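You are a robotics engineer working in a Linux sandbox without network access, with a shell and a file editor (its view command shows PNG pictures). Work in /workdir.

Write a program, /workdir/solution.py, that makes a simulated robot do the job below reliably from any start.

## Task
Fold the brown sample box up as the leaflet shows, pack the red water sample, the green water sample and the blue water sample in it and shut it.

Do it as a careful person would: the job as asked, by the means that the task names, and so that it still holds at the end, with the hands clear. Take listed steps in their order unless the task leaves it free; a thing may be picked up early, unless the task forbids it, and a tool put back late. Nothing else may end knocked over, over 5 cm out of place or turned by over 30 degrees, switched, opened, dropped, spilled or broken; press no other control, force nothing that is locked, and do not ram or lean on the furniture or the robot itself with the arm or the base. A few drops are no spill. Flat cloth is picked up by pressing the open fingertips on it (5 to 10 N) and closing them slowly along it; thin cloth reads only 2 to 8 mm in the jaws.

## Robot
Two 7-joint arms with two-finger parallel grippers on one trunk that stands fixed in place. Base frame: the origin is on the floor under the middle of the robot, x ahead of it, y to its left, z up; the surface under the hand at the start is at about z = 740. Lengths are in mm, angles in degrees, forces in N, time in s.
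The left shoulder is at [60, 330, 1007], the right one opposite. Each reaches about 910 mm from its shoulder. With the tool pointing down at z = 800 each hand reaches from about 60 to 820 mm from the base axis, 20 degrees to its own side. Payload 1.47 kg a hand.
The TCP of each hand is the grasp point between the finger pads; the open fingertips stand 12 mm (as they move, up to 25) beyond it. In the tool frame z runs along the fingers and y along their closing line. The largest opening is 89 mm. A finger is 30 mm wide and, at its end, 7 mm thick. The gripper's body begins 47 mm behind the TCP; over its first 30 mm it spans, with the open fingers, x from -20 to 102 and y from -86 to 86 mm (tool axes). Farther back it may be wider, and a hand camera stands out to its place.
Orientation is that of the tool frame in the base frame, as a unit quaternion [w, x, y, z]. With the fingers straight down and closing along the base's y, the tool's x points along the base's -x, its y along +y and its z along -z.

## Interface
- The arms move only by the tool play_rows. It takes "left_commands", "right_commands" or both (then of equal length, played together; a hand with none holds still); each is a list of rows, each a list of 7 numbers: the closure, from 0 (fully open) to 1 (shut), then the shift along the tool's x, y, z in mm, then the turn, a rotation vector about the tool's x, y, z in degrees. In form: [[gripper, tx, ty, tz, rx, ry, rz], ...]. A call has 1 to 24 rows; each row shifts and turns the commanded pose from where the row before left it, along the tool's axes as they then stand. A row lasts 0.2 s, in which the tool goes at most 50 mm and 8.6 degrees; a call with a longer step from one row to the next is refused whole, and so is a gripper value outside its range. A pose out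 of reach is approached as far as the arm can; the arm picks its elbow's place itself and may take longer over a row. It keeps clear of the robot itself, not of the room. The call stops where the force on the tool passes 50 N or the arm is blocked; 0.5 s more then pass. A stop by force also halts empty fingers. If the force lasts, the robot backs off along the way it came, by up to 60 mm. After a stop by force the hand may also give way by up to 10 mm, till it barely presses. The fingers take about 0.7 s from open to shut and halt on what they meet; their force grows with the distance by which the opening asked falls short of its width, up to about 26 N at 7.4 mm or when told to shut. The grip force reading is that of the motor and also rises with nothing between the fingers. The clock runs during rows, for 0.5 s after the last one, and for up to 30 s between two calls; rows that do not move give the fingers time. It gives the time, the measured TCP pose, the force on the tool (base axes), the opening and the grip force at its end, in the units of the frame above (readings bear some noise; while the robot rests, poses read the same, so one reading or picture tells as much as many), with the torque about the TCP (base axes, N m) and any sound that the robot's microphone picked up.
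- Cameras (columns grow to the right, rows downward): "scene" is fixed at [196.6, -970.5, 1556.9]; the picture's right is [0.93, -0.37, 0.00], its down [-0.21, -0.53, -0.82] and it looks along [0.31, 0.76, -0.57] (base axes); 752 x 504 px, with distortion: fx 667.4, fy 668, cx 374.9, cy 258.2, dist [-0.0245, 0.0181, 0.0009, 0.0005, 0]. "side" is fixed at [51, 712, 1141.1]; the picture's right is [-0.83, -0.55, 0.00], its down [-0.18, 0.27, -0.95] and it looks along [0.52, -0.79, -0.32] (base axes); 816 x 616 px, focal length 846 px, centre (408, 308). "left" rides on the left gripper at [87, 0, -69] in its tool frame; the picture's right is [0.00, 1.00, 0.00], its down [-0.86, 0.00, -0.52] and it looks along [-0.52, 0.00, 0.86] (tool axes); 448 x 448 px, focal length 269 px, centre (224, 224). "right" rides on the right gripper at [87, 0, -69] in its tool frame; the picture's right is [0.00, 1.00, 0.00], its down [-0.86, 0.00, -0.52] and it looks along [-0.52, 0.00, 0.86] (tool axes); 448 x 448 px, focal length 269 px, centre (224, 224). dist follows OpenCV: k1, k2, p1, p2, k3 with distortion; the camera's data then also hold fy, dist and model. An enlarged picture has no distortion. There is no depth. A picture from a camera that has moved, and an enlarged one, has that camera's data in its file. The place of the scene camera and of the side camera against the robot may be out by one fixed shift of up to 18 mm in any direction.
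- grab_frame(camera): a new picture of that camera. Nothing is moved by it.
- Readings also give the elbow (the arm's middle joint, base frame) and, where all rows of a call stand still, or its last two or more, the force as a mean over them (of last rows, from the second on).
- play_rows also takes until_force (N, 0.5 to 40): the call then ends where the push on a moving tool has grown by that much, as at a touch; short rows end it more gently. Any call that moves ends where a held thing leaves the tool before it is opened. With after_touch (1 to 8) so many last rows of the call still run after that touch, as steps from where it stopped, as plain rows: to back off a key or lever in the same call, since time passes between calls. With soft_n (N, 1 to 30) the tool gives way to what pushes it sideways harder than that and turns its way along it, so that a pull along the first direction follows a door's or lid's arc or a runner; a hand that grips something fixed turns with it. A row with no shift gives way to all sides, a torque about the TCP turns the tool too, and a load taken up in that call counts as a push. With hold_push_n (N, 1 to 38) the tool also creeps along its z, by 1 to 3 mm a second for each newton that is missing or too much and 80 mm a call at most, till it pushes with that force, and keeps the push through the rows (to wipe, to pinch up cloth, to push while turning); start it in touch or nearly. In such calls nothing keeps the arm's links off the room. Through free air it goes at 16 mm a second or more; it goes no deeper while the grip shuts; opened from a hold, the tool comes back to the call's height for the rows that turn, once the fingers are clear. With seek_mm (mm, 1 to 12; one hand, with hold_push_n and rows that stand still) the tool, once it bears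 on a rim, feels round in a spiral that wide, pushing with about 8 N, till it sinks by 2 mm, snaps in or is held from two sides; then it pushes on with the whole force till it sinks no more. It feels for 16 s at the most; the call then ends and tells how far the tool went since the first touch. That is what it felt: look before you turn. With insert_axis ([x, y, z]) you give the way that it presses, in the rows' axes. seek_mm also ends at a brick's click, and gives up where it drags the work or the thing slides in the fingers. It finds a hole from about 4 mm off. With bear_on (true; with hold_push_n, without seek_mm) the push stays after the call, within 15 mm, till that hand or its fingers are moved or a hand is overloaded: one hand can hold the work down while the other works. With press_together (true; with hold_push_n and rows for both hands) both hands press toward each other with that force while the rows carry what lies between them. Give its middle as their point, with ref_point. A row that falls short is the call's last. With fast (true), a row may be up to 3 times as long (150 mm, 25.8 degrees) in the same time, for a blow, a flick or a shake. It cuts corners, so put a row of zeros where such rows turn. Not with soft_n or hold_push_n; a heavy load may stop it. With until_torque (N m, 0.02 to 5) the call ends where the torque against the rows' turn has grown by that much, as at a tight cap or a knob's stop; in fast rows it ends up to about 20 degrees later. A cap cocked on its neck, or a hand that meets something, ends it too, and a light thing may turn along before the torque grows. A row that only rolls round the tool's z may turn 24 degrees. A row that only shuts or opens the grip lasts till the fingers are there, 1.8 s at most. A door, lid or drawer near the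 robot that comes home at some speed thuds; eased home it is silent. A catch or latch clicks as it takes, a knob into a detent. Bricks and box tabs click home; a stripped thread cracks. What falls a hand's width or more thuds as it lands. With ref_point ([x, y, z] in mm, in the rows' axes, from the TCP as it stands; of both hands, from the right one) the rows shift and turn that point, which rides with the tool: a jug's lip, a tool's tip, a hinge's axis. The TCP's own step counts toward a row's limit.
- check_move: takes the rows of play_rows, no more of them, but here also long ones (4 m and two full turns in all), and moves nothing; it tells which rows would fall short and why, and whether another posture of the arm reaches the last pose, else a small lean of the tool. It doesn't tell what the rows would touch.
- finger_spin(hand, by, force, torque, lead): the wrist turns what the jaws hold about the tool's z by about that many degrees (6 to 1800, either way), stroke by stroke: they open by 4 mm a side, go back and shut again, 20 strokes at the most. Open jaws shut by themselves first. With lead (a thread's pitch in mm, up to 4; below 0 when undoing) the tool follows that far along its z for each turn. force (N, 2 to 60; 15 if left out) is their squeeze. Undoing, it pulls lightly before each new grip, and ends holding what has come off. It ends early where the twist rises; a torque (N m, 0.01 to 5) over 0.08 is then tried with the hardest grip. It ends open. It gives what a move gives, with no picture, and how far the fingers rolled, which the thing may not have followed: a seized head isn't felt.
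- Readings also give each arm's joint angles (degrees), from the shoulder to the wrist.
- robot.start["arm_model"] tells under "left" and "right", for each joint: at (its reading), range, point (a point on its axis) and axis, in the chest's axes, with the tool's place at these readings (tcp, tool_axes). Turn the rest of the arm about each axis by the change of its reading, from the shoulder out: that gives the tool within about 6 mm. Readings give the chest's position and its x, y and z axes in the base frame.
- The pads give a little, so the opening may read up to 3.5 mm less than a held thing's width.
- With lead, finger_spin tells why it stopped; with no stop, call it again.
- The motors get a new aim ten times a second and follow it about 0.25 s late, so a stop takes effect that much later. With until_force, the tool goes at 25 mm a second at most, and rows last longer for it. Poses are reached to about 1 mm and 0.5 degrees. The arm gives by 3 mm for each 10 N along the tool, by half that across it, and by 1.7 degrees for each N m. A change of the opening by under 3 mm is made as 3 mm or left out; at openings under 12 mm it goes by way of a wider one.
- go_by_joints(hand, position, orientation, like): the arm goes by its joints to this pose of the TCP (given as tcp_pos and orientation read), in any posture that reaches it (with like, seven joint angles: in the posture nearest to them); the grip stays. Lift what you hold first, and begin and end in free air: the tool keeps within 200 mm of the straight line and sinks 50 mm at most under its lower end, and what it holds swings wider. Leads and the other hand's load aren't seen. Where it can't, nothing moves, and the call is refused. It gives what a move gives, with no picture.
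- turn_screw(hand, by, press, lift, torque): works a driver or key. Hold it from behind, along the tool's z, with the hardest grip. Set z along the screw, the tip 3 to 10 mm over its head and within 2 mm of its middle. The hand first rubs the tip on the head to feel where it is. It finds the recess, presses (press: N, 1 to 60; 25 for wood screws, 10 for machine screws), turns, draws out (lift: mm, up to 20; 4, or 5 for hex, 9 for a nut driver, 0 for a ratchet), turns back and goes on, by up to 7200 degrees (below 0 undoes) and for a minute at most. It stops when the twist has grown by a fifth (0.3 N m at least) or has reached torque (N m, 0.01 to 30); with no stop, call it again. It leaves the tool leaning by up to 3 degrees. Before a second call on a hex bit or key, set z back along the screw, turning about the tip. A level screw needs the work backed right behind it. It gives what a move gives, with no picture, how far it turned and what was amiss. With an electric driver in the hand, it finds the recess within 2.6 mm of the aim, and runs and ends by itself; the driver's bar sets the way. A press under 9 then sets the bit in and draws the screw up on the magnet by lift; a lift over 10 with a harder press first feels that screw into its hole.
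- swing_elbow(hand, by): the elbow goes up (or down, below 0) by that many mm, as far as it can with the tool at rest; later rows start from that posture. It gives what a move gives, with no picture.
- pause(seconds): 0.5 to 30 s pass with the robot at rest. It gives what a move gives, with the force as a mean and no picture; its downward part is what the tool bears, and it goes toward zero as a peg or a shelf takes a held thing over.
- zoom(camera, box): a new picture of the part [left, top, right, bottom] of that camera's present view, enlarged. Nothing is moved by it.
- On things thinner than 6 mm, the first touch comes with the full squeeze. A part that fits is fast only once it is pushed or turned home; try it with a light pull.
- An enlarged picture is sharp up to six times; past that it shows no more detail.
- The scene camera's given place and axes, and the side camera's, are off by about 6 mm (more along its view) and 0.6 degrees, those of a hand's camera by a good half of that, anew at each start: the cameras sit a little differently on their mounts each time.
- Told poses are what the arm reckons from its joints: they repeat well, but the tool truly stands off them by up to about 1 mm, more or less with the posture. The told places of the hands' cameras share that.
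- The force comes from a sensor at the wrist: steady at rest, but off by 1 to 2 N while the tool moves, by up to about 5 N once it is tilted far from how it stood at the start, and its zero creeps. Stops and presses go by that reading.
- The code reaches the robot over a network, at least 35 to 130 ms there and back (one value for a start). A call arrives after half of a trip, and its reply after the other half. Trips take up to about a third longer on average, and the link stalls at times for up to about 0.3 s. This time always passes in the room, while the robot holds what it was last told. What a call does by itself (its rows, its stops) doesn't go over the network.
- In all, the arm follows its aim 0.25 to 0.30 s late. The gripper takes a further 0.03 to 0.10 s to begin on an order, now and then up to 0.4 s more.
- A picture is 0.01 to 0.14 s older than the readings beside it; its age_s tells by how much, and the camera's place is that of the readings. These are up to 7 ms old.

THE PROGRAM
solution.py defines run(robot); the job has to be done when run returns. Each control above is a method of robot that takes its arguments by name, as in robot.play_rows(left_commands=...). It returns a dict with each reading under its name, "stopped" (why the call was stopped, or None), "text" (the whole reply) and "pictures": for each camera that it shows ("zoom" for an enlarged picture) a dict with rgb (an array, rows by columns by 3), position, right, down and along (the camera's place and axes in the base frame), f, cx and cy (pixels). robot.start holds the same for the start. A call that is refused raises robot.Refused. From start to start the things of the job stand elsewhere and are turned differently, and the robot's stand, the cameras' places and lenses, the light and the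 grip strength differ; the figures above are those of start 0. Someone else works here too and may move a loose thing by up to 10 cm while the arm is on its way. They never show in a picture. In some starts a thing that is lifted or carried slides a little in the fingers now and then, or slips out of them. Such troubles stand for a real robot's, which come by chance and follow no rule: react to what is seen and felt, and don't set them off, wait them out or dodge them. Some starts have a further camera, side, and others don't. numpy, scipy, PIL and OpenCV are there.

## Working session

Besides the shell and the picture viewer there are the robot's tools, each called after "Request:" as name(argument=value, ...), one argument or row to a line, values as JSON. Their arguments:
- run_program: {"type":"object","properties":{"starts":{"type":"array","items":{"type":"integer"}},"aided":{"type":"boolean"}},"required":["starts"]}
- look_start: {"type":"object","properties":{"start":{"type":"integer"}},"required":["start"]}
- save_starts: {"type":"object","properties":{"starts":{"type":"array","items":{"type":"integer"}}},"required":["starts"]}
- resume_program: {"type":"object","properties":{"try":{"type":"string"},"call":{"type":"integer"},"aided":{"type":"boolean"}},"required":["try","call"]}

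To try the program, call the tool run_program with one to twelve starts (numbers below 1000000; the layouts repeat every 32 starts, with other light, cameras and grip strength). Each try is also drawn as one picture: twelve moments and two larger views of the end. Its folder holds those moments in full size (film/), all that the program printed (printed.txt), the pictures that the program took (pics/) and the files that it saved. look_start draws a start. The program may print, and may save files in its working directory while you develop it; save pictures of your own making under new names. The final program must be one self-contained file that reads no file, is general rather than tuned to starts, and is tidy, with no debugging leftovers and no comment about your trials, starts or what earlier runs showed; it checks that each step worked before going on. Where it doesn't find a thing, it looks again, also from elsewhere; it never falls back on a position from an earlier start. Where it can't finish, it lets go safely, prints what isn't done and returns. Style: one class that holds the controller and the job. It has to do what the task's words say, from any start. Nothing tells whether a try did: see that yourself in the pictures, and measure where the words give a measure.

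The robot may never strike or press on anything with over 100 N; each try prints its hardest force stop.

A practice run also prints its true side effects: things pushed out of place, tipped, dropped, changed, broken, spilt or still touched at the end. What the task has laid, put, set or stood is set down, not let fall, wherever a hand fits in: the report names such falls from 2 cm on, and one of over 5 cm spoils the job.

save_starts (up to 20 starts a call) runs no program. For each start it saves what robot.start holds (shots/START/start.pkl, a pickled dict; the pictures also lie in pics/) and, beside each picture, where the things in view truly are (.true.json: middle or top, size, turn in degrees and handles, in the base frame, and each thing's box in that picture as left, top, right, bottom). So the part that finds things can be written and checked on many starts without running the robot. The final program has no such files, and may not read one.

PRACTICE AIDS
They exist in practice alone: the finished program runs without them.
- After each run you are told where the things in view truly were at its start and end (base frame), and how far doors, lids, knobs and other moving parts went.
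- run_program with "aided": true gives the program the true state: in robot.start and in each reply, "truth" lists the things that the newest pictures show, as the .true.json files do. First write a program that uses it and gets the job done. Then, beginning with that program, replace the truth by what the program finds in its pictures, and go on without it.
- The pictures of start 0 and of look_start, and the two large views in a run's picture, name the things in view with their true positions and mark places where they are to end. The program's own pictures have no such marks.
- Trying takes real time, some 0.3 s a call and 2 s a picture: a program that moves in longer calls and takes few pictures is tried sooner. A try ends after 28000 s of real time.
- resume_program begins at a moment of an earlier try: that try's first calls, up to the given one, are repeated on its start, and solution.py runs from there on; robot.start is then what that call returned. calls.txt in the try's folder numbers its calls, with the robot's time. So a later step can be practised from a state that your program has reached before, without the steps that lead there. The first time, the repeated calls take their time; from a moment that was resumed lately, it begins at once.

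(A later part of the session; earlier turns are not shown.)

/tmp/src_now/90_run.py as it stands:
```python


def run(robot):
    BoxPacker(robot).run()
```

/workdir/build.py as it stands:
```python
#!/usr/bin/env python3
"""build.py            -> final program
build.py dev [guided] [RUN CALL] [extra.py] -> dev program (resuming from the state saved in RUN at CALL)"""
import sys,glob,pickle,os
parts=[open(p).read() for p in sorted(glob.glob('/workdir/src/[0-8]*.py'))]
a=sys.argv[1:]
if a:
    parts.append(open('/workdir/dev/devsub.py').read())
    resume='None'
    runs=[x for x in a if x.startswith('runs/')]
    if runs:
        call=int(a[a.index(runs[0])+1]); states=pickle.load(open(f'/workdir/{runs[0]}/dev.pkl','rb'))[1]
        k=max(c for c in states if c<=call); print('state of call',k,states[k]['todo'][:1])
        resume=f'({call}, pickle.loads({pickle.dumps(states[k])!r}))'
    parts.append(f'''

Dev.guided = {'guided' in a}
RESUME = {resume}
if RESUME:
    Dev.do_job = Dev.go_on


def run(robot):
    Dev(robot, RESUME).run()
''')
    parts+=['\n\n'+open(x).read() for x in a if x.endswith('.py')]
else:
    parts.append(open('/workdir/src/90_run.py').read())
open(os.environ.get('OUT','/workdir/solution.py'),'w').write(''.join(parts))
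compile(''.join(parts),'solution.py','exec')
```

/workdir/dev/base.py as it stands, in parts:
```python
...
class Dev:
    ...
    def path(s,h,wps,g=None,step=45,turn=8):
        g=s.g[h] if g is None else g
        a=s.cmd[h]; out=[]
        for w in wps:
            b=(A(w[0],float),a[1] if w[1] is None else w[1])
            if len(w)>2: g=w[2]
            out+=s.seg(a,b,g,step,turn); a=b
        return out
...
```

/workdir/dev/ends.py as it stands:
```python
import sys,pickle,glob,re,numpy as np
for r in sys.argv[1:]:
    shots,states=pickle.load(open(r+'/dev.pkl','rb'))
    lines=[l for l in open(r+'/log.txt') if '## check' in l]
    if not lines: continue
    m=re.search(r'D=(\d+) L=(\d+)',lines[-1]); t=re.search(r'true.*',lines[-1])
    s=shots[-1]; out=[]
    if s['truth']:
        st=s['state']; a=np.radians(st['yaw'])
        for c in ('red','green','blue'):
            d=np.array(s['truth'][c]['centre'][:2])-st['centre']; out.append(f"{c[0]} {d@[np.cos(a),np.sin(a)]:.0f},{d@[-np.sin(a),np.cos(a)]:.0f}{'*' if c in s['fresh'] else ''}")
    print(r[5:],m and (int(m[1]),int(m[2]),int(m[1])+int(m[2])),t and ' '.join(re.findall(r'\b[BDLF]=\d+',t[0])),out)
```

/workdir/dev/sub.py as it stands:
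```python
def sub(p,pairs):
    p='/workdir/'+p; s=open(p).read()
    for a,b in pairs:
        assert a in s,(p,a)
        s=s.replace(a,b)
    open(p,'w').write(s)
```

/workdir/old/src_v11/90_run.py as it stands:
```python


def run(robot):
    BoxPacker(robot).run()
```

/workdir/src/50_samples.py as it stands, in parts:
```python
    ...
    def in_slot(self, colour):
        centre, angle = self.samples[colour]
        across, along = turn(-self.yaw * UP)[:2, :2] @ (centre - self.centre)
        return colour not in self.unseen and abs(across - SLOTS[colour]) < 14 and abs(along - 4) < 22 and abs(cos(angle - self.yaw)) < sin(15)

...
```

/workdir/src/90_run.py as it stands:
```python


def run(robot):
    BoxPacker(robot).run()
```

```bash
cd /workdir; python3 dev/ends.py runs/061_* runs/062_* runs/063_* runs/064_* 2>&1 | tail -45
```

```text
061_start33 (88, 97, 185) B=83 D=87 L=95 F=84 ['r -45,-4*', 'g 1,-4*', 'b 46,-2*']
061_start34 (86, 98, 184) B=90 D=87 L=96 F=84 ['r -48,-1*', 'g -3,-3*', 'b 45,-1*']
061_start37 (87, 96, 183) B=78 D=87 L=95 F=85 ['r -47,-0*', 'g -0,1*', 'b 46,-2*']
061_start38 (87, 89, 176) B=78 D=87 L=95 F=84 ['r -47,2*', 'g -2,-0*', 'b 45,0*']
061_start40 (87, 96, 183) B=77 D=87 L=96 F=84 ['r -47,-1*', 'g -1,4*', 'b 45,-0*']
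061_start41 (87, 98, 185) B=83 D=87 L=95 F=84 ['r -46,-1*', 'g 0,3*', 'b 46,2*']
061_start55 (0, 0, 0) B=78 F=56 ['r -46,5*', 'g -2,3*', 'b 46,3*']
061_start60 (86, 94, 180) B=92 D=87 L=95 F=84 ['r -48,-2*', 'g -2,-3*', 'b 44,-2*']
061_start63 (87, 99, 186) B=78 D=87 L=95 F=85 ['r -47,-1*', 'g -2,4*', 'b 44,0*']
062_start1024 (86, 99, 185) None []
062_start1027 (89, 97, 186) None []
062_start1031 (88, 90, 178) None []
062_start1034 (88, 97, 185) None []
062_start1036 (88, 99, 187) None []
062_start1037 (87, 95, 182) None []
062_start1038 (88, 94, 182) None []
062_start1039 (87, 95, 182) None []
062_start1040 (88, 94, 182) None []
062_start1041 (88, 97, 185) None []
063_start2052 (89, 97, 186) B=86 D=87 L=95 F=84 ['r -47,-1*', 'g -5,1*', 'b 44,-2*']
063_start2066 (88, 99, 187) B=85 D=87 L=96 F=84 ['r -47,0*', 'g 2,6*', 'b 46,4*']
063_start2067 (87, 91, 178) B=84 D=87 L=95 F=84 ['r -46,-2*', 'g -1,2*', 'b 46,-1*']
063_start2068 (86, 99, 185) B=92 D=87 L=96 F=84 ['r -46,-2*', 'g -1,-1*', 'b 47,1*']
063_start2069 (88, 99, 187) B=86 D=87 L=95 F=84 ['r -46,0*', 'g 3,4*', 'b 46,3*']
063_start2070 (87, 97, 184) B=91 D=87 L=96 F=83 ['r -48,0*', 'g -1,0*', 'b 45,2*']
063_start2072 (88, 97, 185) B=85 D=87 L=95 F=84 ['r -48,-1*', 'g 1,-1*', 'b 45,-4*']
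063_start2073 (88, 89, 177) B=92 D=87 L=95 F=84 ['r -48,-0*', 'g -0,-0*', 'b 47,-1*']
063_start2074 (87, 90, 177) B=86 D=87 L=94 F=85 ['r -45,-1*', 'g 2,-0*', 'b 46,0*']
063_start2075 (88, 96, 184) B=91 D=87 L=96 F=83 ['r -48,-1*', 'g -1,1*', 'b 45,-1*']
064_start3075 (52, 51, 103) B=79 D=52 L=51 F=49 ['r 79,-157*', 'g 169,-266*', 'b 73,-97*']
064_start3081 None B=81 F=52 ['r -254,113*', 'g -52,-321*', 'b -131,-225*']
064_start3083 (86, 98, 184) B=82 D=87 L=95 F=84 ['r -45,0*', 'g -5,-1*', 'b 45,4*']
064_start3095 (88, 97, 185) B=91 D=87 L=95 F=84 ['r -45,2*', 'g -3,7*', 'b 46,0*']
064_start3101 (86, 99, 185) B=90 D=87 L=96 F=84 ['r -45,4*', 'g 1,0*', 'b 49,1*']
064_start3102 (86, 81, 167) B=91 D=85 L=79 F=88 ['r -48,1*', 'g -3,1*', 'b 45,4*']
```

```bash
cd /workdir; cat > /tmp/e.py <<'EOF'
import sys; sys.path.insert(0,'dev')
from sub import sub
sub('src/50_samples.py',[("abs(along - 4) < 22","-12 < along < 26")])
EOF
python3 /tmp/e.py; grep -n "along < 26" src/50_samples.py; python3 build.py && time OMP_NUM_THREADS=1 python3 dev/dry.py 0 4 2>&1 | tail -20; python3 -m pyflakes solution.py 2>&1 | head
```

```text
124:        return colour not in self.unseen and abs(across - SLOTS[colour]) < 14 and -12 < along < 26 and abs(cos(angle - self.yaw)) < sin(15)
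The box is folded, packed and shut.
0 DRAG@2[500,-30, 60] sq sq packr packg packb minM 8 cpu 18
The box is folded, packed and shut.
4 parkb[700,300] parkr[760,200] parkg[780,400] DRAG@2[560,60,-210] sq sq DRAG@11[620, -60,-330] packr packg packb minM 6 cpu 33
python3.13: No module named pyflakes
real	0m50.901s
user	0m50.383s
sys	0m0.111s
```

```bash
cd /workdir; python3 build.py dev
```

```text
(no output)
```

Request:
run_program(
  starts=[4097,4098,4100,4101,4102,4104,4105,4107,4119,4124,4125,4126],
  aided=false,
)

```text
start 4097: the program ran to its end; ended at 837 s after 449 calls; force stops 0; side effects: none; picture: runs/074_start4097/film.png
truly, at the start (base frame, mm): brown sample box middle [582.0, -13.0, 741.0], turned -136.0 degrees; red water sample middle [575.0, -259.0, 754.0], turned 62.0 degrees; brown sample box inside top [583.0, -15.0, 743.0], turned -136.0 degrees; green water sample middle [386.0, -76.0, 754.0], turned -108.0 degrees; blue water sample middle [616.0, 219.0, 754.0], turned 132.0 degrees; brown sample box inner wall middle [487.0, 86.0, 741.0], turned to 0.0 degrees (shut 90.0, open 0.0); brown sample box wall top middle [503.0, 68.0, 741.0], turned to -0.0 degrees (shut 90.0, open 0.0); brown sample box front wall middle [521.0, 50.0, 741.0], turned to -0.0 degrees (shut 90.0, open 0.0); brown sample box left front ear middle [594.0, 123.0, 741.0], turned to -0.0 degrees (shut 90.0, open 0.0); brown sample box right side middle [508.0, -85.0, 741.0], turned to 0.0 degrees (shut 90.0, open 0.0); brown sample box right front ear middle [445.0, -20.0, 741.0], turned to -0.0 degrees (shut 90.0, open 0.0); brown sample box right back ear middle [568.0, -148.0, 741.0], turned to 0.0 degrees (shut 90.0, open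 0.0); brown sample box right lid wing middle [635.0, -203.0, 741.0], turned to 0.0 degrees (shut 90.0, open 0.0); brown sample box left side middle [656.0, 58.0, 741.0], turned to 0.0 degrees (shut 90.0, open 0.0); brown sample box back wall middle [643.0, -77.0, 741.0], turned to -0.0 degrees (shut 90.0, open 0.0); brown sample box lid middle [701.0, -137.0, 741.0], turned to -0.0 degrees (shut 90.0, open 0.0)
truly, at the end (base frame, mm): brown sample box middle [578.0, 100.0, 741.0], turned 150.0 degrees; red water sample middle [618.0, 76.0, 757.0], turned -117.0 degrees; brown sample box inside top [577.0, 99.0, 743.0], turned 150.0 degrees; green water sample middle [577.0, 94.0, 757.0], turned -119.0 degrees; blue water sample middle [537.0, 119.0, 757.0], turned -120.0 degrees; brown sample box right side middle [507.0, 141.0, 763.0], turned to 90.4 degrees (shut 90.0, open 0.0); brown sample box right lid wing middle [509.0, 134.0, 767.0], turned to 89.8 degrees (shut 90.0, open 0.0); brown sample box right front ear middle [563.0, 182.0, 763.0], turned to 89.6 degrees (shut 90.0, open 0.0)
truly, parts that move: brown sample box inner wall turns from 90 (shut) to 0 (open) degrees: 0 at the start, 0 to 150.5 on the way, 92 at the end; brown sample box wall top turns from 90 (shut) to 0 (open) degrees: -0 at the start, -0 to 89.1 on the way, 87 at the end; brown sample box front wall turns from 90 (shut) to 0 (open) degrees: -0 at the start, -0.2 to 92 on the way, 89.3 at the end; brown sample box left front ear turns from 90 (shut) to 0 (open) degrees: -0 at the start, -27.9 to 158.3 on the way, 89.5 at the end; brown sample box right side turns from 90 (shut) to 0 (open) degrees: 0 at the start, 0 to 153.7 on the way, 90.4 at the end; brown sample box right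 front ear turns from 90 (shut) to 0 (open) degrees: -0 at the start, -56.3 to 161.8 on the way, 89.6 at the end; brown sample box right back ear turns from 90 (shut) to 0 (open) degrees: 0 at the start, -56.3 to 160.4 on the way, 89.4 at the end; brown sample box right lid wing turns from 90 (shut) to 0 (open) degrees: 0 at the start, 0 to 158.6 on the way, 89.8 at the end
The box is folded, packed and shut.

start 4098: the program ran to its end; ended at 735 s after 409 calls; force stops 0; side effects: none; picture: runs/074_start4098/film.png
truly, at the start (base frame, mm): brown sample box middle [376.0, -26.0, 741.0], turned -86.0 degrees; red water sample middle [433.0, -239.0, 754.0], turned 103.0 degrees; brown sample box inside top [378.0, -25.0, 743.0], turned -86.0 degrees; green water sample middle [569.0, -223.0, 754.0], turned -174.0 degrees; blue water sample middle [534.0, 206.0, 754.0], turned -143.0 degrees; brown sample box right back ear middle [471.0, -122.0, 741.0], turned to 0.0 degrees (shut 90.0, open 0.0); brown sample box right side middle [384.0, -128.0, 741.0], turned to 0.0 degrees (shut 90.0, open 0.0); brown sample box right lid wing middle [557.0, -105.0, 741.0], turned to 0.0 degrees (shut 90.0, open 0.0); brown sample box left back ear middle [456.0, 84.0, 741.0], turned to 0.0 degrees (shut 90.0, open 0.0); brown sample box right front ear middle [294.0, -135.0, 741.0], turned to -0.0 degrees (shut 90.0, open 0.0); brown sample box left side middle [368.0, 77.0, 741.0], turned to 0.0 degrees (shut 90.0, open 0.0); brown sample box left lid wing middle [542.0, 80.0, 741.0], turned to 0.0 degrees (shut 90.0, open 0.0); brown sample box back wall middle [464.0, -19.0, 741.0], turned to -0.0 degrees (shut 90.0, open 0.0); brown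 sample box lid middle [547.0, -13.0, 741.0], turned to -0.0 degrees (shut 90.0, open 0.0); brown sample box left front ear middle [278.0, 70.0, 741.0], turned to -0.0 degrees (shut 90.0, open 0.0); brown sample box front wall middle [288.0, -32.0, 741.0], turned to -0.0 degrees (shut 90.0, open 0.0)
truly, at the end (base frame, mm): brown sample box middle [389.0, 62.0, 741.0], turned -149.0 degrees; red water sample middle [429.0, 83.0, 757.0], turned -59.0 degrees; brown sample box inside top [390.0, 61.0, 743.0], turned -149.0 degrees; green water sample middle [391.0, 64.0, 757.0], turned -57.0 degrees; blue water sample middle [350.0, 35.0, 757.0], turned -60.0 degrees; brown sample box wall top middle [356.0, 117.0, 784.0], turned to 91.2 degrees (shut 90.0, open 0.0); brown sample box left front ear middle [403.0, 145.0, 763.0], turned to 89.6 degrees (shut 90.0, open 0.0); brown sample box front wall middle [354.0, 120.0, 763.0], turned to 89.3 degrees (shut 90.0, open 0.0); brown sample box inner wall middle [358.0, 114.0, 763.0], turned to 88.2 degrees (shut 90.0, open 0.0); brown sample box lid flap middle [360.0, 110.0, 761.0], turned to 83.4 degrees (shut 90.0, open 0.0); brown sample box right front ear middle [310.0, 89.0, 763.0], turned to 89.6 degrees (shut 90.0, open 0.0); brown sample box left side middle [458.0, 104.0, 763.0], turned to 90.8 degrees (shut 90.0, open 0.0); brown sample box left lid wing middle [457.0, 97.0, 765.0], turned to 90.5 degrees (shut 90.0, open 0.0); brown sample box lid middle [392.0, 56.0, 781.0], turned to 95.6 degrees (shut 90.0, open 0.0)
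truly, parts that move: brown sample box right back ear turns from 90 (shut) to 0 (open) degrees: 0 at the start, -67.4 to 161.9 on the way, 89.4 at the end; brown sample box right side turns from 90 (shut) to 0 (open) degrees: 0 at the start, 0 to 157.1 on the way, 90.9 at the end; brown sample box right lid wing turns from 90 (shut) to 0 (open) degrees: 0 at the start, 0 to 159.4 on the way, 94 at the end; brown sample box left back ear turns from 90 (shut) to 0 (open) degrees: 0 at the start, -60.3 to 159.1 on the way, 89.4 at the end; brown sample box right front ear turns from 90 (shut) to 0 (open) degrees: -0 at the start, -67.4 to 163.7 on the way, 89.6 at the end; brown sample box left side turns from 90 (shut) to 0 (open) degrees: 0 at the start, 0 to 155 on the way, 90.8 at the end; brown sample box left lid wing turns from 90 (shut) to 0 (open) degrees: 0 at the start, 0 to 161.1 on the way, 90.5 at the end; brown sample box back wall turns from 90 (shut) to 0 (open) degrees: -0 at the start, -0.6 to 90.6 on the way, 87.3 at the end
The box is folded, packed and shut.

start 4100: the program ran to its end; ended at 868 s after 473 calls; force stops 0; side effects: none; picture: runs/074_start4100/film.png
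truly, at the start (base frame, mm): brown sample box middle [615.0, 80.0, 741.0], turned -142.0 degrees; red water sample middle [669.0, -204.0, 754.0], turned -5.0 degrees; brown sample box inside top [616.0, 78.0, 743.0], turned -142.0 degrees; green water sample middle [430.0, 25.0, 754.0], turned -92.0 degrees; blue water sample middle [716.0, 217.0, 754.0], turned 115.0 degrees; brown sample box inner wall middle [529.0, 187.0, 741.0], turned to 0.0 degrees (shut 90.0, open 0.0); brown sample box right front ear middle [478.0, 86.0, 741.0], turned to -0.0 degrees (shut 90.0, open 0.0); brown sample box wall top middle [544.0, 168.0, 741.0], turned to -0.0 degrees (shut 90.0, open 0.0); brown sample box front wall middle [560.0, 149.0, 741.0], turned to -0.0 degrees (shut 90.0, open 0.0); brown sample box right back ear middle [589.0, -53.0, 741.0], turned to 0.0 degrees (shut 90.0, open 0.0); brown sample box right side middle [534.0, 15.0, 741.0], turned to 0.0 degrees (shut 90.0, open 0.0); brown sample box right lid wing middle [650.0, -114.0, 741.0], turned to 0.0 degrees (shut 90.0, open 0.0); brown sample box left front ear middle [639.0, 215.0, 741.0], turned to -0.0 degrees (shut 90.0, open 0.0); brown sample box left side middle [696.0, 144.0, 741.0], turned to 0.0 degrees (shut 90.0, open 0.0); brown sample box back wall middle [670.0, 11.0, 741.0], turned to -0.0 degrees (shut 90.0, open 0.0)
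truly, at the end (base frame, mm): brown sample box middle [624.0, -63.0, 741.0], turned 29.0 degrees; red water sample middle [582.0, -82.0, 757.0], turned -61.0 degrees; brown sample box inside top [623.0, -62.0, 743.0], turned 29.0 degrees; green water sample middle [618.0, -61.0, 757.0], turned 121.0 degrees; blue water sample middle [661.0, -37.0, 757.0], turned 119.0 degrees
truly, parts that move: brown sample box inner wall turns from 90 (shut) to 0 (open) degrees: 0 at the start, 0 to 147.9 on the way, 100.8 at the end; brown sample box right front ear turns from 90 (shut) to 0 (open) degrees: -0 at the start, -56.3 to 162.1 on the way, 89.6 at the end; brown sample box wall top turns from 90 (shut) to 0 (open) degrees: -0 at the start, -0 to 80.5 on the way, 78.1 at the end; brown sample box front wall turns from 90 (shut) to 0 (open) degrees: -0 at the start, -0.2 to 91.1 on the way, 89.5 at the end; brown sample box right back ear turns from 90 (shut) to 0 (open) degrees: 0 at the start, -56.3 to 159.5 on the way, 89.4 at the end; brown sample box right side turns from 90 (shut) to 0 (open) degrees: 0 at the start, 0 to 153.7 on the way, 90 at the end; brown sample box right lid wing turns from 90 (shut) to 0 (open) degrees: 0 at the start, 0 to 158.9 on the way, 93.4 at the end; brown sample box left front ear turns from 90 (shut) to 0 (open) degrees: -0 at the start, -27.1 to 159.7 on the way, 89.6 at the end
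The box is folded, packed and shut.

start 4101: the program ran to its end; ended at 813 s after 451 calls; force stops 0; side effects: none; picture: runs/074_start4101/film.png
truly, at the start (base frame, mm): brown sample box middle [520.0, -6.0, 741.0], turned -124.0 degrees; red water sample middle [384.0, -164.0, 754.0], turned 150.0 degrees; brown sample box inside top [521.0, -6.0, 743.0], turned -124.0 degrees; green water sample middle [504.0, -283.0, 754.0], turned -84.0 degrees; blue water sample middle [752.0, 51.0, 754.0], turned 26.0 degrees; brown sample box inner wall middle [406.0, 71.0, 741.0], turned to 0.0 degrees (shut 90.0, open 0.0); brown sample box wall top middle [426.0, 58.0, 741.0], turned to -0.0 degrees (shut 90.0, open 0.0); brown sample box front wall middle [447.0, 44.0, 741.0], turned to -0.0 degrees (shut 90.0, open 0.0); brown sample box left front ear middle [502.0, 130.0, 741.0], turned to -0.0 degrees (shut 90.0, open 0.0); brown sample box right back ear middle [535.0, -140.0, 741.0], turned to 0.0 degrees (shut 90.0, open 0.0); brown sample box right front ear middle [387.0, -41.0, 741.0], turned to -0.0 degrees (shut 90.0, open 0.0); brown sample box right side middle [462.0, -91.0, 741.0], turned to 0.0 degrees (shut 90.0, open 0.0); brown sample box right lid wing middle [612.0, -180.0, 741.0], turned to 0.0 degrees (shut 90.0, open 0.0); brown sample box left side middle [577.0, 80.0, 741.0], turned to 0.0 degrees (shut 90.0, open 0.0); brown sample box back wall middle [593.0, -55.0, 741.0], turned to -0.0 degrees (shut 90.0, open 0.0); brown sample box lid middle [662.0, -101.0, 741.0], turned to -0.0 degrees (shut 90.0, open 0.0)
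truly, at the end (base frame, mm): brown sample box middle [557.0, 37.0, 741.0], turned 151.0 degrees; red water sample middle [597.0, 11.0, 757.0], turned -118.0 degrees; brown sample box inside top [556.0, 35.0, 743.0], turned 151.0 degrees; green water sample middle [555.0, 34.0, 757.0], turned -120.0 degrees; blue water sample middle [515.0, 56.0, 757.0], turned -119.0 degrees
truly, parts that move: brown sample box inner wall turns from 90 (shut) to 0 (open) degrees: 0 at the start, 0 to 148.5 on the way, 92.2 at the end; brown sample box wall top turns from 90 (shut) to 0 (open) degrees: -0 at the start, -0 to 90.4 on the way, 86.9 at the end; brown sample box front wall turns from 90 (shut) to 0 (open) degrees: -0 at the start, -0.2 to 91 on the way, 89.3 at the end; brown sample box left front ear turns from 90 (shut) to 0 (open) degrees: -0 at the start, -27.9 to 162.2 on the way, 89.5 at the end; brown sample box right back ear turns from 90 (shut) to 0 (open) degrees: 0 at the start, -62.3 to 160.1 on the way, 89.4 at the end; brown sample box right front ear turns from 90 (shut) to 0 (open) degrees: -0 at the start, -62.3 to 160.7 on the way, 89.6 at the end; brown sample box right side turns from 90 (shut) to 0 (open) degrees: 0 at the start, 0 to 155.5 on the way, 90.5 at the end; brown sample box right lid wing turns from 90 (shut) to 0 (open) degrees: 0 at the start, 0 to 159.1 on the way, 93.9 at the end
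The box is folded, packed and shut.

start 4102: the program ran to its end; ended at 779 s after 439 calls; force stops 0; side effects: none; picture: runs/074_start4102/film.png
truly, at the start (base frame, mm): brown sample box middle [490.0, -6.0, 741.0], turned -122.0 degrees; red water sample middle [330.0, -158.0, 754.0], turned 178.0 degrees; brown sample box inside top [491.0, -7.0, 743.0], turned -122.0 degrees; green water sample middle [420.0, -204.0, 754.0], turned -119.0 degrees; blue water sample middle [568.0, 173.0, 754.0], turned 49.0 degrees; brown sample box right side middle [434.0, -93.0, 741.0], turned to 0.0 degrees (shut 90.0, open 0.0); brown sample box right back ear middle [508.0, -140.0, 741.0], turned to 0.0 degrees (shut 90.0, open 0.0); brown sample box right front ear middle [358.0, -44.0, 741.0], turned to -0.0 degrees (shut 90.0, open 0.0); brown sample box right lid wing middle [586.0, -178.0, 741.0], turned to 0.0 degrees (shut 90.0, open 0.0); brown sample box inner wall middle [373.0, 68.0, 741.0], turned to -0.0 degrees (shut 90.0, open 0.0); brown sample box wall top middle [394.0, 55.0, 741.0], turned to -0.0 degrees (shut 90.0, open 0.0); brown sample box front wall middle [415.0, 41.0, 741.0], turned to -0.0 degrees (shut 90.0, open 0.0); brown sample box back wall middle [564.0, -53.0, 741.0], turned to -0.0 degrees (shut 90.0, open 0.0); brown sample box left front ear middle [469.0, 129.0, 741.0], turned to -0.0 degrees (shut 90.0, open 0.0); brown sample box lid middle [634.0, -98.0, 741.0], turned to -0.0 degrees (shut 90.0, open 0.0); brown sample box left side middle [545.0, 81.0, 741.0], turned to 0.0 degrees (shut 90.0, open 0.0)
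truly, at the end (base frame, mm): brown sample box middle [454.0, -25.0, 741.0], turned 180.0 degrees; red water sample middle [501.0, -29.0, 757.0], turned -89.0 degrees; brown sample box inside top [454.0, -27.0, 743.0], turned 180.0 degrees; green water sample middle [458.0, -29.0, 757.0], turned 89.0 degrees; blue water sample middle [408.0, -29.0, 757.0], turned -91.0 degrees; brown sample box right back ear middle [397.0, -89.0, 763.0], turned to 89.4 degrees (shut 90.0, open 0.0); brown sample box back wall middle [454.0, -93.0, 763.0], turned to 87.3 degrees (shut 90.0, open 0.0)
truly, parts that move: brown sample box right side turns from 90 (shut) to 0 (open) degrees: 0 at the start, 0 to 153.6 on the way, 90.8 at the end; brown sample box right back ear turns from 90 (shut) to 0 (open) degrees: 0 at the start, -56 to 159.5 on the way, 89.4 at the end; brown sample box right front ear turns from 90 (shut) to 0 (open) degrees: -0 at the start, -56.1 to 163.6 on the way, 89.6 at the end; brown sample box right lid wing turns from 90 (shut) to 0 (open) degrees: 0 at the start, 0 to 159.5 on the way, 94.1 at the end; brown sample box inner wall turns from 90 (shut) to 0 (open) degrees: -0 at the start, -0 to 147.8 on the way, 86.9 at the end; brown sample box wall top turns from 90 (shut) to 0 (open) degrees: -0 at the start, -0 to 95.2 on the way, 92.2 at the end; brown sample box front wall turns from 90 (shut) to 0 (open) degrees: -0 at the start, -0.2 to 91.9 on the way, 89.3 at the end; brown sample box back wall turns from 90 (shut) to 0 (open) degrees: -0 at the start, -1.2 to 90.6 on the way, 87.3 at the end
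The box is folded, packed and shut.

start 4104: the program ran to its end; ended at 817 s after 428 calls; force stops 0; side effects: none; picture: runs/074_start4104/film.png
truly, at the start (base frame, mm): brown sample box middle [524.0, -64.0, 741.0], turned -135.0 degrees; red water sample middle [438.0, -218.0, 754.0], turned 114.0 degrees; brown sample box inside top [525.0, -65.0, 743.0], turned -135.0 degrees; green water sample middle [517.0, -292.0, 754.0], turned 85.0 degrees; blue water sample middle [737.0, 124.0, 754.0], turned -70.0 degrees; brown sample box inner wall middle [426.0, 33.0, 741.0], turned to 0.0 degrees (shut 90.0, open 0.0); brown sample box left front ear middle [532.0, 73.0, 741.0], turned to -0.0 degrees (shut 90.0, open 0.0); brown sample box wall top middle [444.0, 16.0, 741.0], turned to -0.0 degrees (shut 90.0, open 0.0); brown sample box front wall middle [461.0, -2.0, 741.0], turned to -0.0 degrees (shut 90.0, open 0.0); brown sample box left side middle [597.0, 9.0, 741.0], turned to 0.0 degrees (shut 90.0, open 0.0); brown sample box right back ear middle [514.0, -199.0, 741.0], turned to 0.0 degrees (shut 90.0, open 0.0); brown sample box right front ear middle [387.0, -74.0, 741.0], turned to -0.0 degrees (shut 90.0, open 0.0); brown sample box right lid wing middle [582.0, -252.0, 741.0], turned to 0.0 degrees (shut 90.0, open 0.0); brown sample box right side middle [452.0, -137.0, 741.0], turned to 0.0 degrees (shut 90.0, open 0.0); brown sample box left back ear middle [659.0, -52.0, 741.0], turned to 0.0 degrees (shut 90.0, open 0.0); brown sample box back wall middle [587.0, -126.0, 741.0], turned to -0.0 degrees (shut 90.0, open 0.0)
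truly, at the end (base frame, mm): brown sample box middle [469.0, -63.0, 741.0], turned -30.0 degrees; red water sample middle [429.0, -36.0, 757.0], turned 62.0 degrees; brown sample box inside top [469.0, -62.0, 743.0], turned -30.0 degrees; green water sample middle [471.0, -59.0, 757.0], turned 60.0 degrees; blue water sample middle [511.0, -80.0, 757.0], turned 60.0 degrees; brown sample box wall top middle [437.0, -118.0, 784.0], turned to 90.9 degrees (shut 90.0, open 0.0); brown sample box front wall middle [436.0, -121.0, 763.0], turned to 89.3 degrees (shut 90.0, open 0.0); brown sample box right front ear middle [484.0, -145.0, 763.0], turned to 89.6 degrees (shut 90.0, open 0.0); brown sample box inner wall middle [439.0, -115.0, 763.0], turned to 88.2 degrees (shut 90.0, open 0.0); brown sample box lid flap middle [441.0, -111.0, 763.0], turned to 84.7 degrees (shut 90.0, open 0.0); brown sample box left front ear middle [390.0, -92.0, 763.0], turned to 89.6 degrees (shut 90.0, open 0.0)
truly, parts that move: brown sample box inner wall turns from 90 (shut) to 0 (open) degrees: 0 at the start, 0 to 146.7 on the way, 88.2 at the end; brown sample box left front ear turns from 90 (shut) to 0 (open) degrees: -0 at the start, -27.9 to 164.2 on the way, 89.6 at the end; brown sample box wall top turns from 90 (shut) to 0 (open) degrees: -0 at the start, -0 to 93.9 on the way, 90.9 at the end; brown sample box front wall turns from 90 (shut) to 0 (open) degrees: -0 at the start, -0.1 to 90.7 on the way, 89.3 at the end; brown sample box left side turns from 90 (shut) to 0 (open) degrees: 0 at the start, 0 to 146.5 on the way, 90.7 at the end; brown sample box right back ear turns from 90 (shut) to 0 (open) degrees: 0 at the start, -60.6 to 155.5 on the way, 89.4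 at the end; brown sample box right front ear turns from 90 (shut) to 0 (open) degrees: -0 at the start, -60.6 to 162.3 on the way, 89.6 at the end; brown sample box right lid wing turns from 90 (shut) to 0 (open) degrees: 0 at the start, 0 to 157.1 on the way, 90.4 at the end
The box is folded, packed and shut.

start 4105: the program ran to its end; ended at 833 s after 454 calls; force stops 0; side effects: none; picture: runs/074_start4105/film.png
truly, at the start (base frame, mm): brown sample box middle [584.0, 28.0, 741.0], turned -120.0 degrees; red water sample middle [480.0, -119.0, 754.0], turned 104.0 degrees; brown sample box inside top [586.0, 28.0, 743.0], turned -120.0 degrees; green water sample middle [604.0, -197.0, 754.0], turned -8.0 degrees; blue water sample middle [747.0, 159.0, 754.0], turned -120.0 degrees; brown sample box left front ear middle [558.0, 163.0, 741.0], turned to -0.0 degrees (shut 90.0, open 0.0); brown sample box left side middle [636.0, 118.0, 741.0], turned to 0.0 degrees (shut 90.0, open 0.0); brown sample box wall top middle [486.0, 85.0, 741.0], turned to -0.0 degrees (shut 90.0, open 0.0); brown sample box front wall middle [508.0, 73.0, 741.0], turned to -0.0 degrees (shut 90.0, open 0.0); brown sample box inner wall middle [465.0, 98.0, 741.0], turned to -0.0 degrees (shut 90.0, open 0.0); brown sample box left back ear middle [712.0, 73.0, 741.0], turned to 0.0 degrees (shut 90.0, open 0.0); brown sample box back wall middle [660.0, -16.0, 741.0], turned to -0.0 degrees (shut 90.0, open 0.0); brown sample box left lid wing middle [781.0, 21.0, 741.0], turned to 0.0 degrees (shut 90.0, open 0.0); brown sample box right front ear middle [454.0, -15.0, 741.0], turned to -0.0 degrees (shut 90.0, open 0.0); brown sample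 box right side middle [532.0, -61.0, 741.0], turned to 0.0 degrees (shut 90.0, open 0.0); brown sample box right back ear middle [608.0, -105.0, 741.0], turned to 0.0 degrees (shut 90.0, open 0.0)
truly, at the end (base frame, mm): brown sample box middle [622.0, 64.0, 741.0], turned -179.0 degrees; red water sample middle [670.0, 60.0, 757.0], turned -88.0 degrees; brown sample box inside top [622.0, 62.0, 743.0], turned -179.0 degrees; green water sample middle [626.0, 61.0, 757.0], turned -88.0 degrees; blue water sample middle [579.0, 59.0, 757.0], turned 91.0 degrees
truly, parts that move: brown sample box left front ear turns from 90 (shut) to 0 (open) degrees: -0 at the start, -27.9 to 163.6 on the way, 89.6 at the end; brown sample box left side turns from 90 (shut) to 0 (open) degrees: 0 at the start, 0 to 146.5 on the way, 90.6 at the end; brown sample box wall top turns from 90 (shut) to 0 (open) degrees: -0 at the start, -0 to 87.4 on the way, 84.1 at the end; brown sample box front wall turns from 90 (shut) to 0 (open) degrees: -0 at the start, -0.1 to 90.8 on the way, 89.4 at the end; brown sample box inner wall turns from 90 (shut) to 0 (open) degrees: -0 at the start, -0 to 147.7 on the way, 95.1 at the end; brown sample box left back ear turns from 90 (shut) to 0 (open) degrees: 0 at the start, -27.9 to 158.7 on the way, 89.4 at the end; brown sample box back wall turns from 90 (shut) to 0 (open) degrees: -0 at the start, -0.5 to 90.6 on the way, 87.2 at the end; brown sample box left lid wing turns from 90 (shut) to 0 (open) degrees: 0 at the start, 0 to 158.7 on the way, 93.3 at the end
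The box is folded, packed and shut.

start 4107: the program ran to its end; ended at 834 s after 442 calls; force stops 0; side effects: none; picture: runs/074_start4107/film.png
truly, at the start (base frame, mm): brown sample box middle [501.0, -95.0, 741.0], turned -121.0 degrees; red water sample middle [390.0, -240.0, 754.0], turned 53.0 degrees; brown sample box inside top [502.0, -96.0, 743.0], turned -121.0 degrees; green water sample middle [521.0, -301.0, 754.0], turned -18.0 degrees; blue water sample middle [766.0, 16.0, 754.0], turned -127.0 degrees; brown sample box left front ear middle [477.0, 40.0, 741.0], turned to -0.0 degrees (shut 90.0, open 0.0); brown sample box left side middle [554.0, -7.0, 741.0], turned to 0.0 degrees (shut 90.0, open 0.0); brown sample box inner wall middle [383.0, -24.0, 741.0], turned to -0.0 degrees (shut 90.0, open 0.0); brown sample box wall top middle [404.0, -36.0, 741.0], turned to -0.0 degrees (shut 90.0, open 0.0); brown sample box front wall middle [425.0, -49.0, 741.0], turned to -0.0 degrees (shut 90.0, open 0.0); brown sample box left back ear middle [629.0, -53.0, 741.0], turned to 0.0 degrees (shut 90.0, open 0.0); brown sample box right front ear middle [370.0, -136.0, 741.0], turned to -0.0 degrees (shut 90.0, open 0.0); brown sample box back wall middle [576.0, -141.0, 741.0], turned to -0.0 degrees (shut 90.0, open 0.0); brown sample box right lid wing middle [601.0, -265.0, 741.0], turned to 0.0 degrees (shut 90.0, open 0.0); brown sample box right back ear middle [522.0, -229.0, 741.0], turned to 0.0 degrees (shut 90.0, open 0.0); brown sample box right side middle [447.0, -183.0, 741.0], turned to 0.0 degrees (shut 90.0, open 0.0)
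truly, at the end (base frame, mm): brown sample box middle [468.0, -123.0, 741.0], turned -31.0 degrees; red water sample middle [430.0, -96.0, 757.0], turned 58.0 degrees; brown sample box inside top [469.0, -122.0, 743.0], turned -31.0 degrees; green water sample middle [469.0, -117.0, 757.0], turned 61.0 degrees; blue water sample middle [507.0, -142.0, 757.0], turned 59.0 degrees; brown sample box wall top middle [435.0, -178.0, 785.0], turned to 83.4 degrees (shut 90.0, open 0.0); brown sample box front wall middle [434.0, -181.0, 763.0], turned to 89.3 degrees (shut 90.0, open 0.0); brown sample box inner wall middle [437.0, -175.0, 764.0], turned to 95.6 degrees (shut 90.0, open 0.0); brown sample box left front ear middle [389.0, -150.0, 763.0], turned to 89.5 degrees (shut 90.0, open 0.0); brown sample box right front ear middle [482.0, -206.0, 763.0], turned to 89.6 degrees (shut 90.0, open 0.0); brown sample box lid flap middle [440.0, -171.0, 761.0], turned to 83.7 degrees (shut 90.0, open 0.0); brown sample box lid middle [472.0, -117.0, 781.0], turned to 95.8 degrees (shut 90.0, open 0.0); brown sample box left side middle [398.0, -81.0, 763.0], turned to 90.0 degrees (shut 90.0, open 0.0); brown sample box right side middle [538.0, -165.0, 763.0], turned to 90.7 degrees (shut 90.0, open 0.0); brown sample box left lid wing middle [405.0, -79.0, 765.0], turned to 89.5 degrees (shut 90.0, open 0.0); brown sample box right lid wing middle [536.0, -158.0, 765.0], turned to 93.8 degrees (shut 90.0, open 0.0)
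truly, parts that move: brown sample box left front ear turns from 90 (shut) to 0 (open) degrees: -0 at the start, -37.2 to 163.4 on the way, 89.5 at the end; brown sample box left side turns from 90 (shut) to 0 (open) degrees: 0 at the start, 0 to 148.7 on the way, 90 at the end; brown sample box inner wall turns from 90 (shut) to 0 (open) degrees: -0 at the start, -0 to 146.6 on the way, 95.6 at the end; brown sample box wall top turns from 90 (shut) to 0 (open) degrees: -0 at the start, -0 to 86 on the way, 83.4 at the end; brown sample box front wall turns from 90 (shut) to 0 (open) degrees: -0 at the start, -0.1 to 90.7 on the way, 89.3 at the end; brown sample box left back ear turns from 90 (shut) to 0 (open) degrees: 0 at the start, -37.2 to 160.5 on the way, 89.4 at the end; brown sample box right front ear turns from 90 (shut) to 0 (open) degrees: -0 at the start, -56.1 to 161.2 on the way, 89.6 at the end; brown sample box back wall turns from 90 (shut) to 0 (open) degrees: -0 at the start, -0.3 to 90.6 on the way, 87.3 at the end
The box is folded, packed and shut.

start 4119: the program ran to its end; ended at 800 s after 441 calls; force stops 0; side effects: none; picture: runs/074_start4119/film.png
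truly, at the start (base frame, mm): brown sample box middle [351.0, -26.0, 741.0], turned -97.0 degrees; red water sample middle [399.0, -200.0, 754.0], turned -112.0 degrees; brown sample box inside top [352.0, -26.0, 743.0], turned -97.0 degrees; green water sample middle [515.0, -211.0, 754.0], turned 136.0 degrees; blue water sample middle [393.0, 228.0, 754.0], turned 174.0 degrees; brown sample box right lid wing middle [512.0, -140.0, 741.0], turned to 0.0 degrees (shut 90.0, open 0.0); brown sample box right back ear middle [425.0, -139.0, 741.0], turned to 0.0 degrees (shut 90.0, open 0.0); brown sample box right side middle [338.0, -128.0, 741.0], turned to 0.0 degrees (shut 90.0, open 0.0); brown sample box lid middle [521.0, -47.0, 741.0], turned to -0.0 degrees (shut 90.0, open 0.0); brown sample box lid flap middle [598.0, -56.0, 741.0], turned to 0.0 degrees (shut 90.0, open 0.0); brown sample box back wall middle [438.0, -37.0, 741.0], turned to -0.0 degrees (shut 90.0, open 0.0); brown sample box left side middle [363.0, 76.0, 741.0], turned to 0.0 degrees (shut 90.0, open 0.0); brown sample box left back ear middle [450.0, 65.0, 741.0], turned to 0.0 degrees (shut 90.0, open 0.0); brown sample box left front ear middle [273.0, 87.0, 741.0], turned to -0.0 degrees (shut 90.0, open 0.0); brown sample box right front ear middle [248.0, -117.0, 741.0], turned to -0.0 degrees (shut 90.0, open 0.0); brown sample box front wall middle [263.0, -15.0, 741.0], turned to -0.0 degrees (shut 90.0, open 0.0)
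truly, at the end (base frame, mm): brown sample box middle [377.0, 3.0, 741.0], turned -121.0 degrees; red water sample middle [404.0, 42.0, 757.0], turned -29.0 degrees; brown sample box inside top [378.0, 2.0, 743.0], turned -121.0 degrees; green water sample middle [385.0, 0.0, 757.0], turned 150.0 degrees; blue water sample middle [358.0, -39.0, 757.0], turned -31.0 degrees; brown sample box left front ear middle [350.0, 81.0, 763.0], turned to 89.6 degrees (shut 90.0, open 0.0); brown sample box right side middle [335.0, -67.0, 763.0], turned to 91.0 degrees (shut 90.0, open 0.0); brown sample box right lid wing middle [342.0, -65.0, 766.0], turned to 95.1 degrees (shut 90.0, open 0.0); brown sample box right back ear middle [402.0, -79.0, 762.0], turned to 89.4 degrees (shut 90.0, open 0.0); brown sample box left side middle [418.0, 73.0, 763.0], turned to 90.5 degrees (shut 90.0, open 0.0); brown sample box wall top middle [322.0, 35.0, 785.0], turned to 80.3 degrees (shut 90.0, open 0.0); brown sample box left lid wing middle [420.0, 66.0, 766.0], turned to 90.1 degrees (shut 90.0, open 0.0); brown sample box front wall middle [319.0, 37.0, 763.0], turned to 89.4 degrees (shut 90.0, open 0.0); brown sample box inner wall middle [325.0, 33.0, 764.0], turned to 98.6 degrees (shut 90.0, open 0.0)
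truly, parts that move: brown sample box right lid wing turns from 90 (shut) to 0 (open) degrees: 0 at the start, 0 to 161.1 on the way, 95.1 at the end; brown sample box right back ear turns from 90 (shut) to 0 (open) degrees: 0 at the start, -65.6 to 160.5 on the way, 89.4 at the end; brown sample box right side turns from 90 (shut) to 0 (open) degrees: 0 at the start, 0 to 156.6 on the way, 91 at the end; brown sample box lid turns from 90 (shut) to 0 (open) degrees: -0 at the start, -0.5 to 95 on the way, 95 at the end; brown sample box lid flap turns from 90 (shut) to 0 (open) degrees: 0 at the start, 0 to 109.9 on the way, 84.5 at the end; brown sample box back wall turns from 90 (shut) to 0 (open) degrees: -0 at the start, -0.4 to 90.6 on the way, 87.2 at the end; brown sample box left side turns from 90 (shut) to 0 (open) degrees: 0 at the start, 0 to 157.6 on the way, 90.5 at the end; brown sample box left back ear turns from 90 (shut) to 0 (open) degrees: 0 at the start, -68.8 to 158.9 on the way, 89.4 at the end
The box is folded, packed and shut.

start 4124: the program ran to its end; ended at 783 s after 426 calls; force stops 0; side effects: none; picture: runs/074_start4124/film.png
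truly, at the start (base frame, mm): brown sample box middle [405.0, -20.0, 741.0], turned -95.0 degrees; red water sample middle [390.0, -245.0, 754.0], turned -4.0 degrees; brown sample box inside top [407.0, -20.0, 743.0], turned -95.0 degrees; green water sample middle [485.0, -253.0, 754.0], turned -18.0 degrees; blue water sample middle [417.0, 208.0, 754.0], turned 1.0 degrees; brown sample box left side middle [414.0, 83.0, 741.0], turned to 0.0 degrees (shut 90.0, open 0.0); brown sample box left back ear middle [502.0, 74.0, 741.0], turned to 0.0 degrees (shut 90.0, open 0.0); brown sample box left front ear middle [324.0, 91.0, 741.0], turned to -0.0 degrees (shut 90.0, open 0.0); brown sample box right back ear middle [483.0, -131.0, 741.0], turned to 0.0 degrees (shut 90.0, open 0.0); brown sample box right side middle [395.0, -123.0, 741.0], turned to 0.0 degrees (shut 90.0, open 0.0); brown sample box back wall middle [493.0, -28.0, 741.0], turned to -0.0 degrees (shut 90.0, open 0.0); brown sample box left lid wing middle [587.0, 56.0, 741.0], turned to 0.0 degrees (shut 90.0, open 0.0); brown sample box front wall middle [317.0, -12.0, 741.0], turned to -0.0 degrees (shut 90.0, open 0.0); brown sample box right lid wing middle [570.0, -129.0, 741.0], turned to 0.0 degrees (shut 90.0, open 0.0); brown sample box right front ear middle [305.0, -114.0, 741.0], turned to -0.0 degrees (shut 90.0, open 0.0); brown sample box lid middle [575.0, -36.0, 741.0], turned to -0.0 degrees (shut 90.0, open 0.0)
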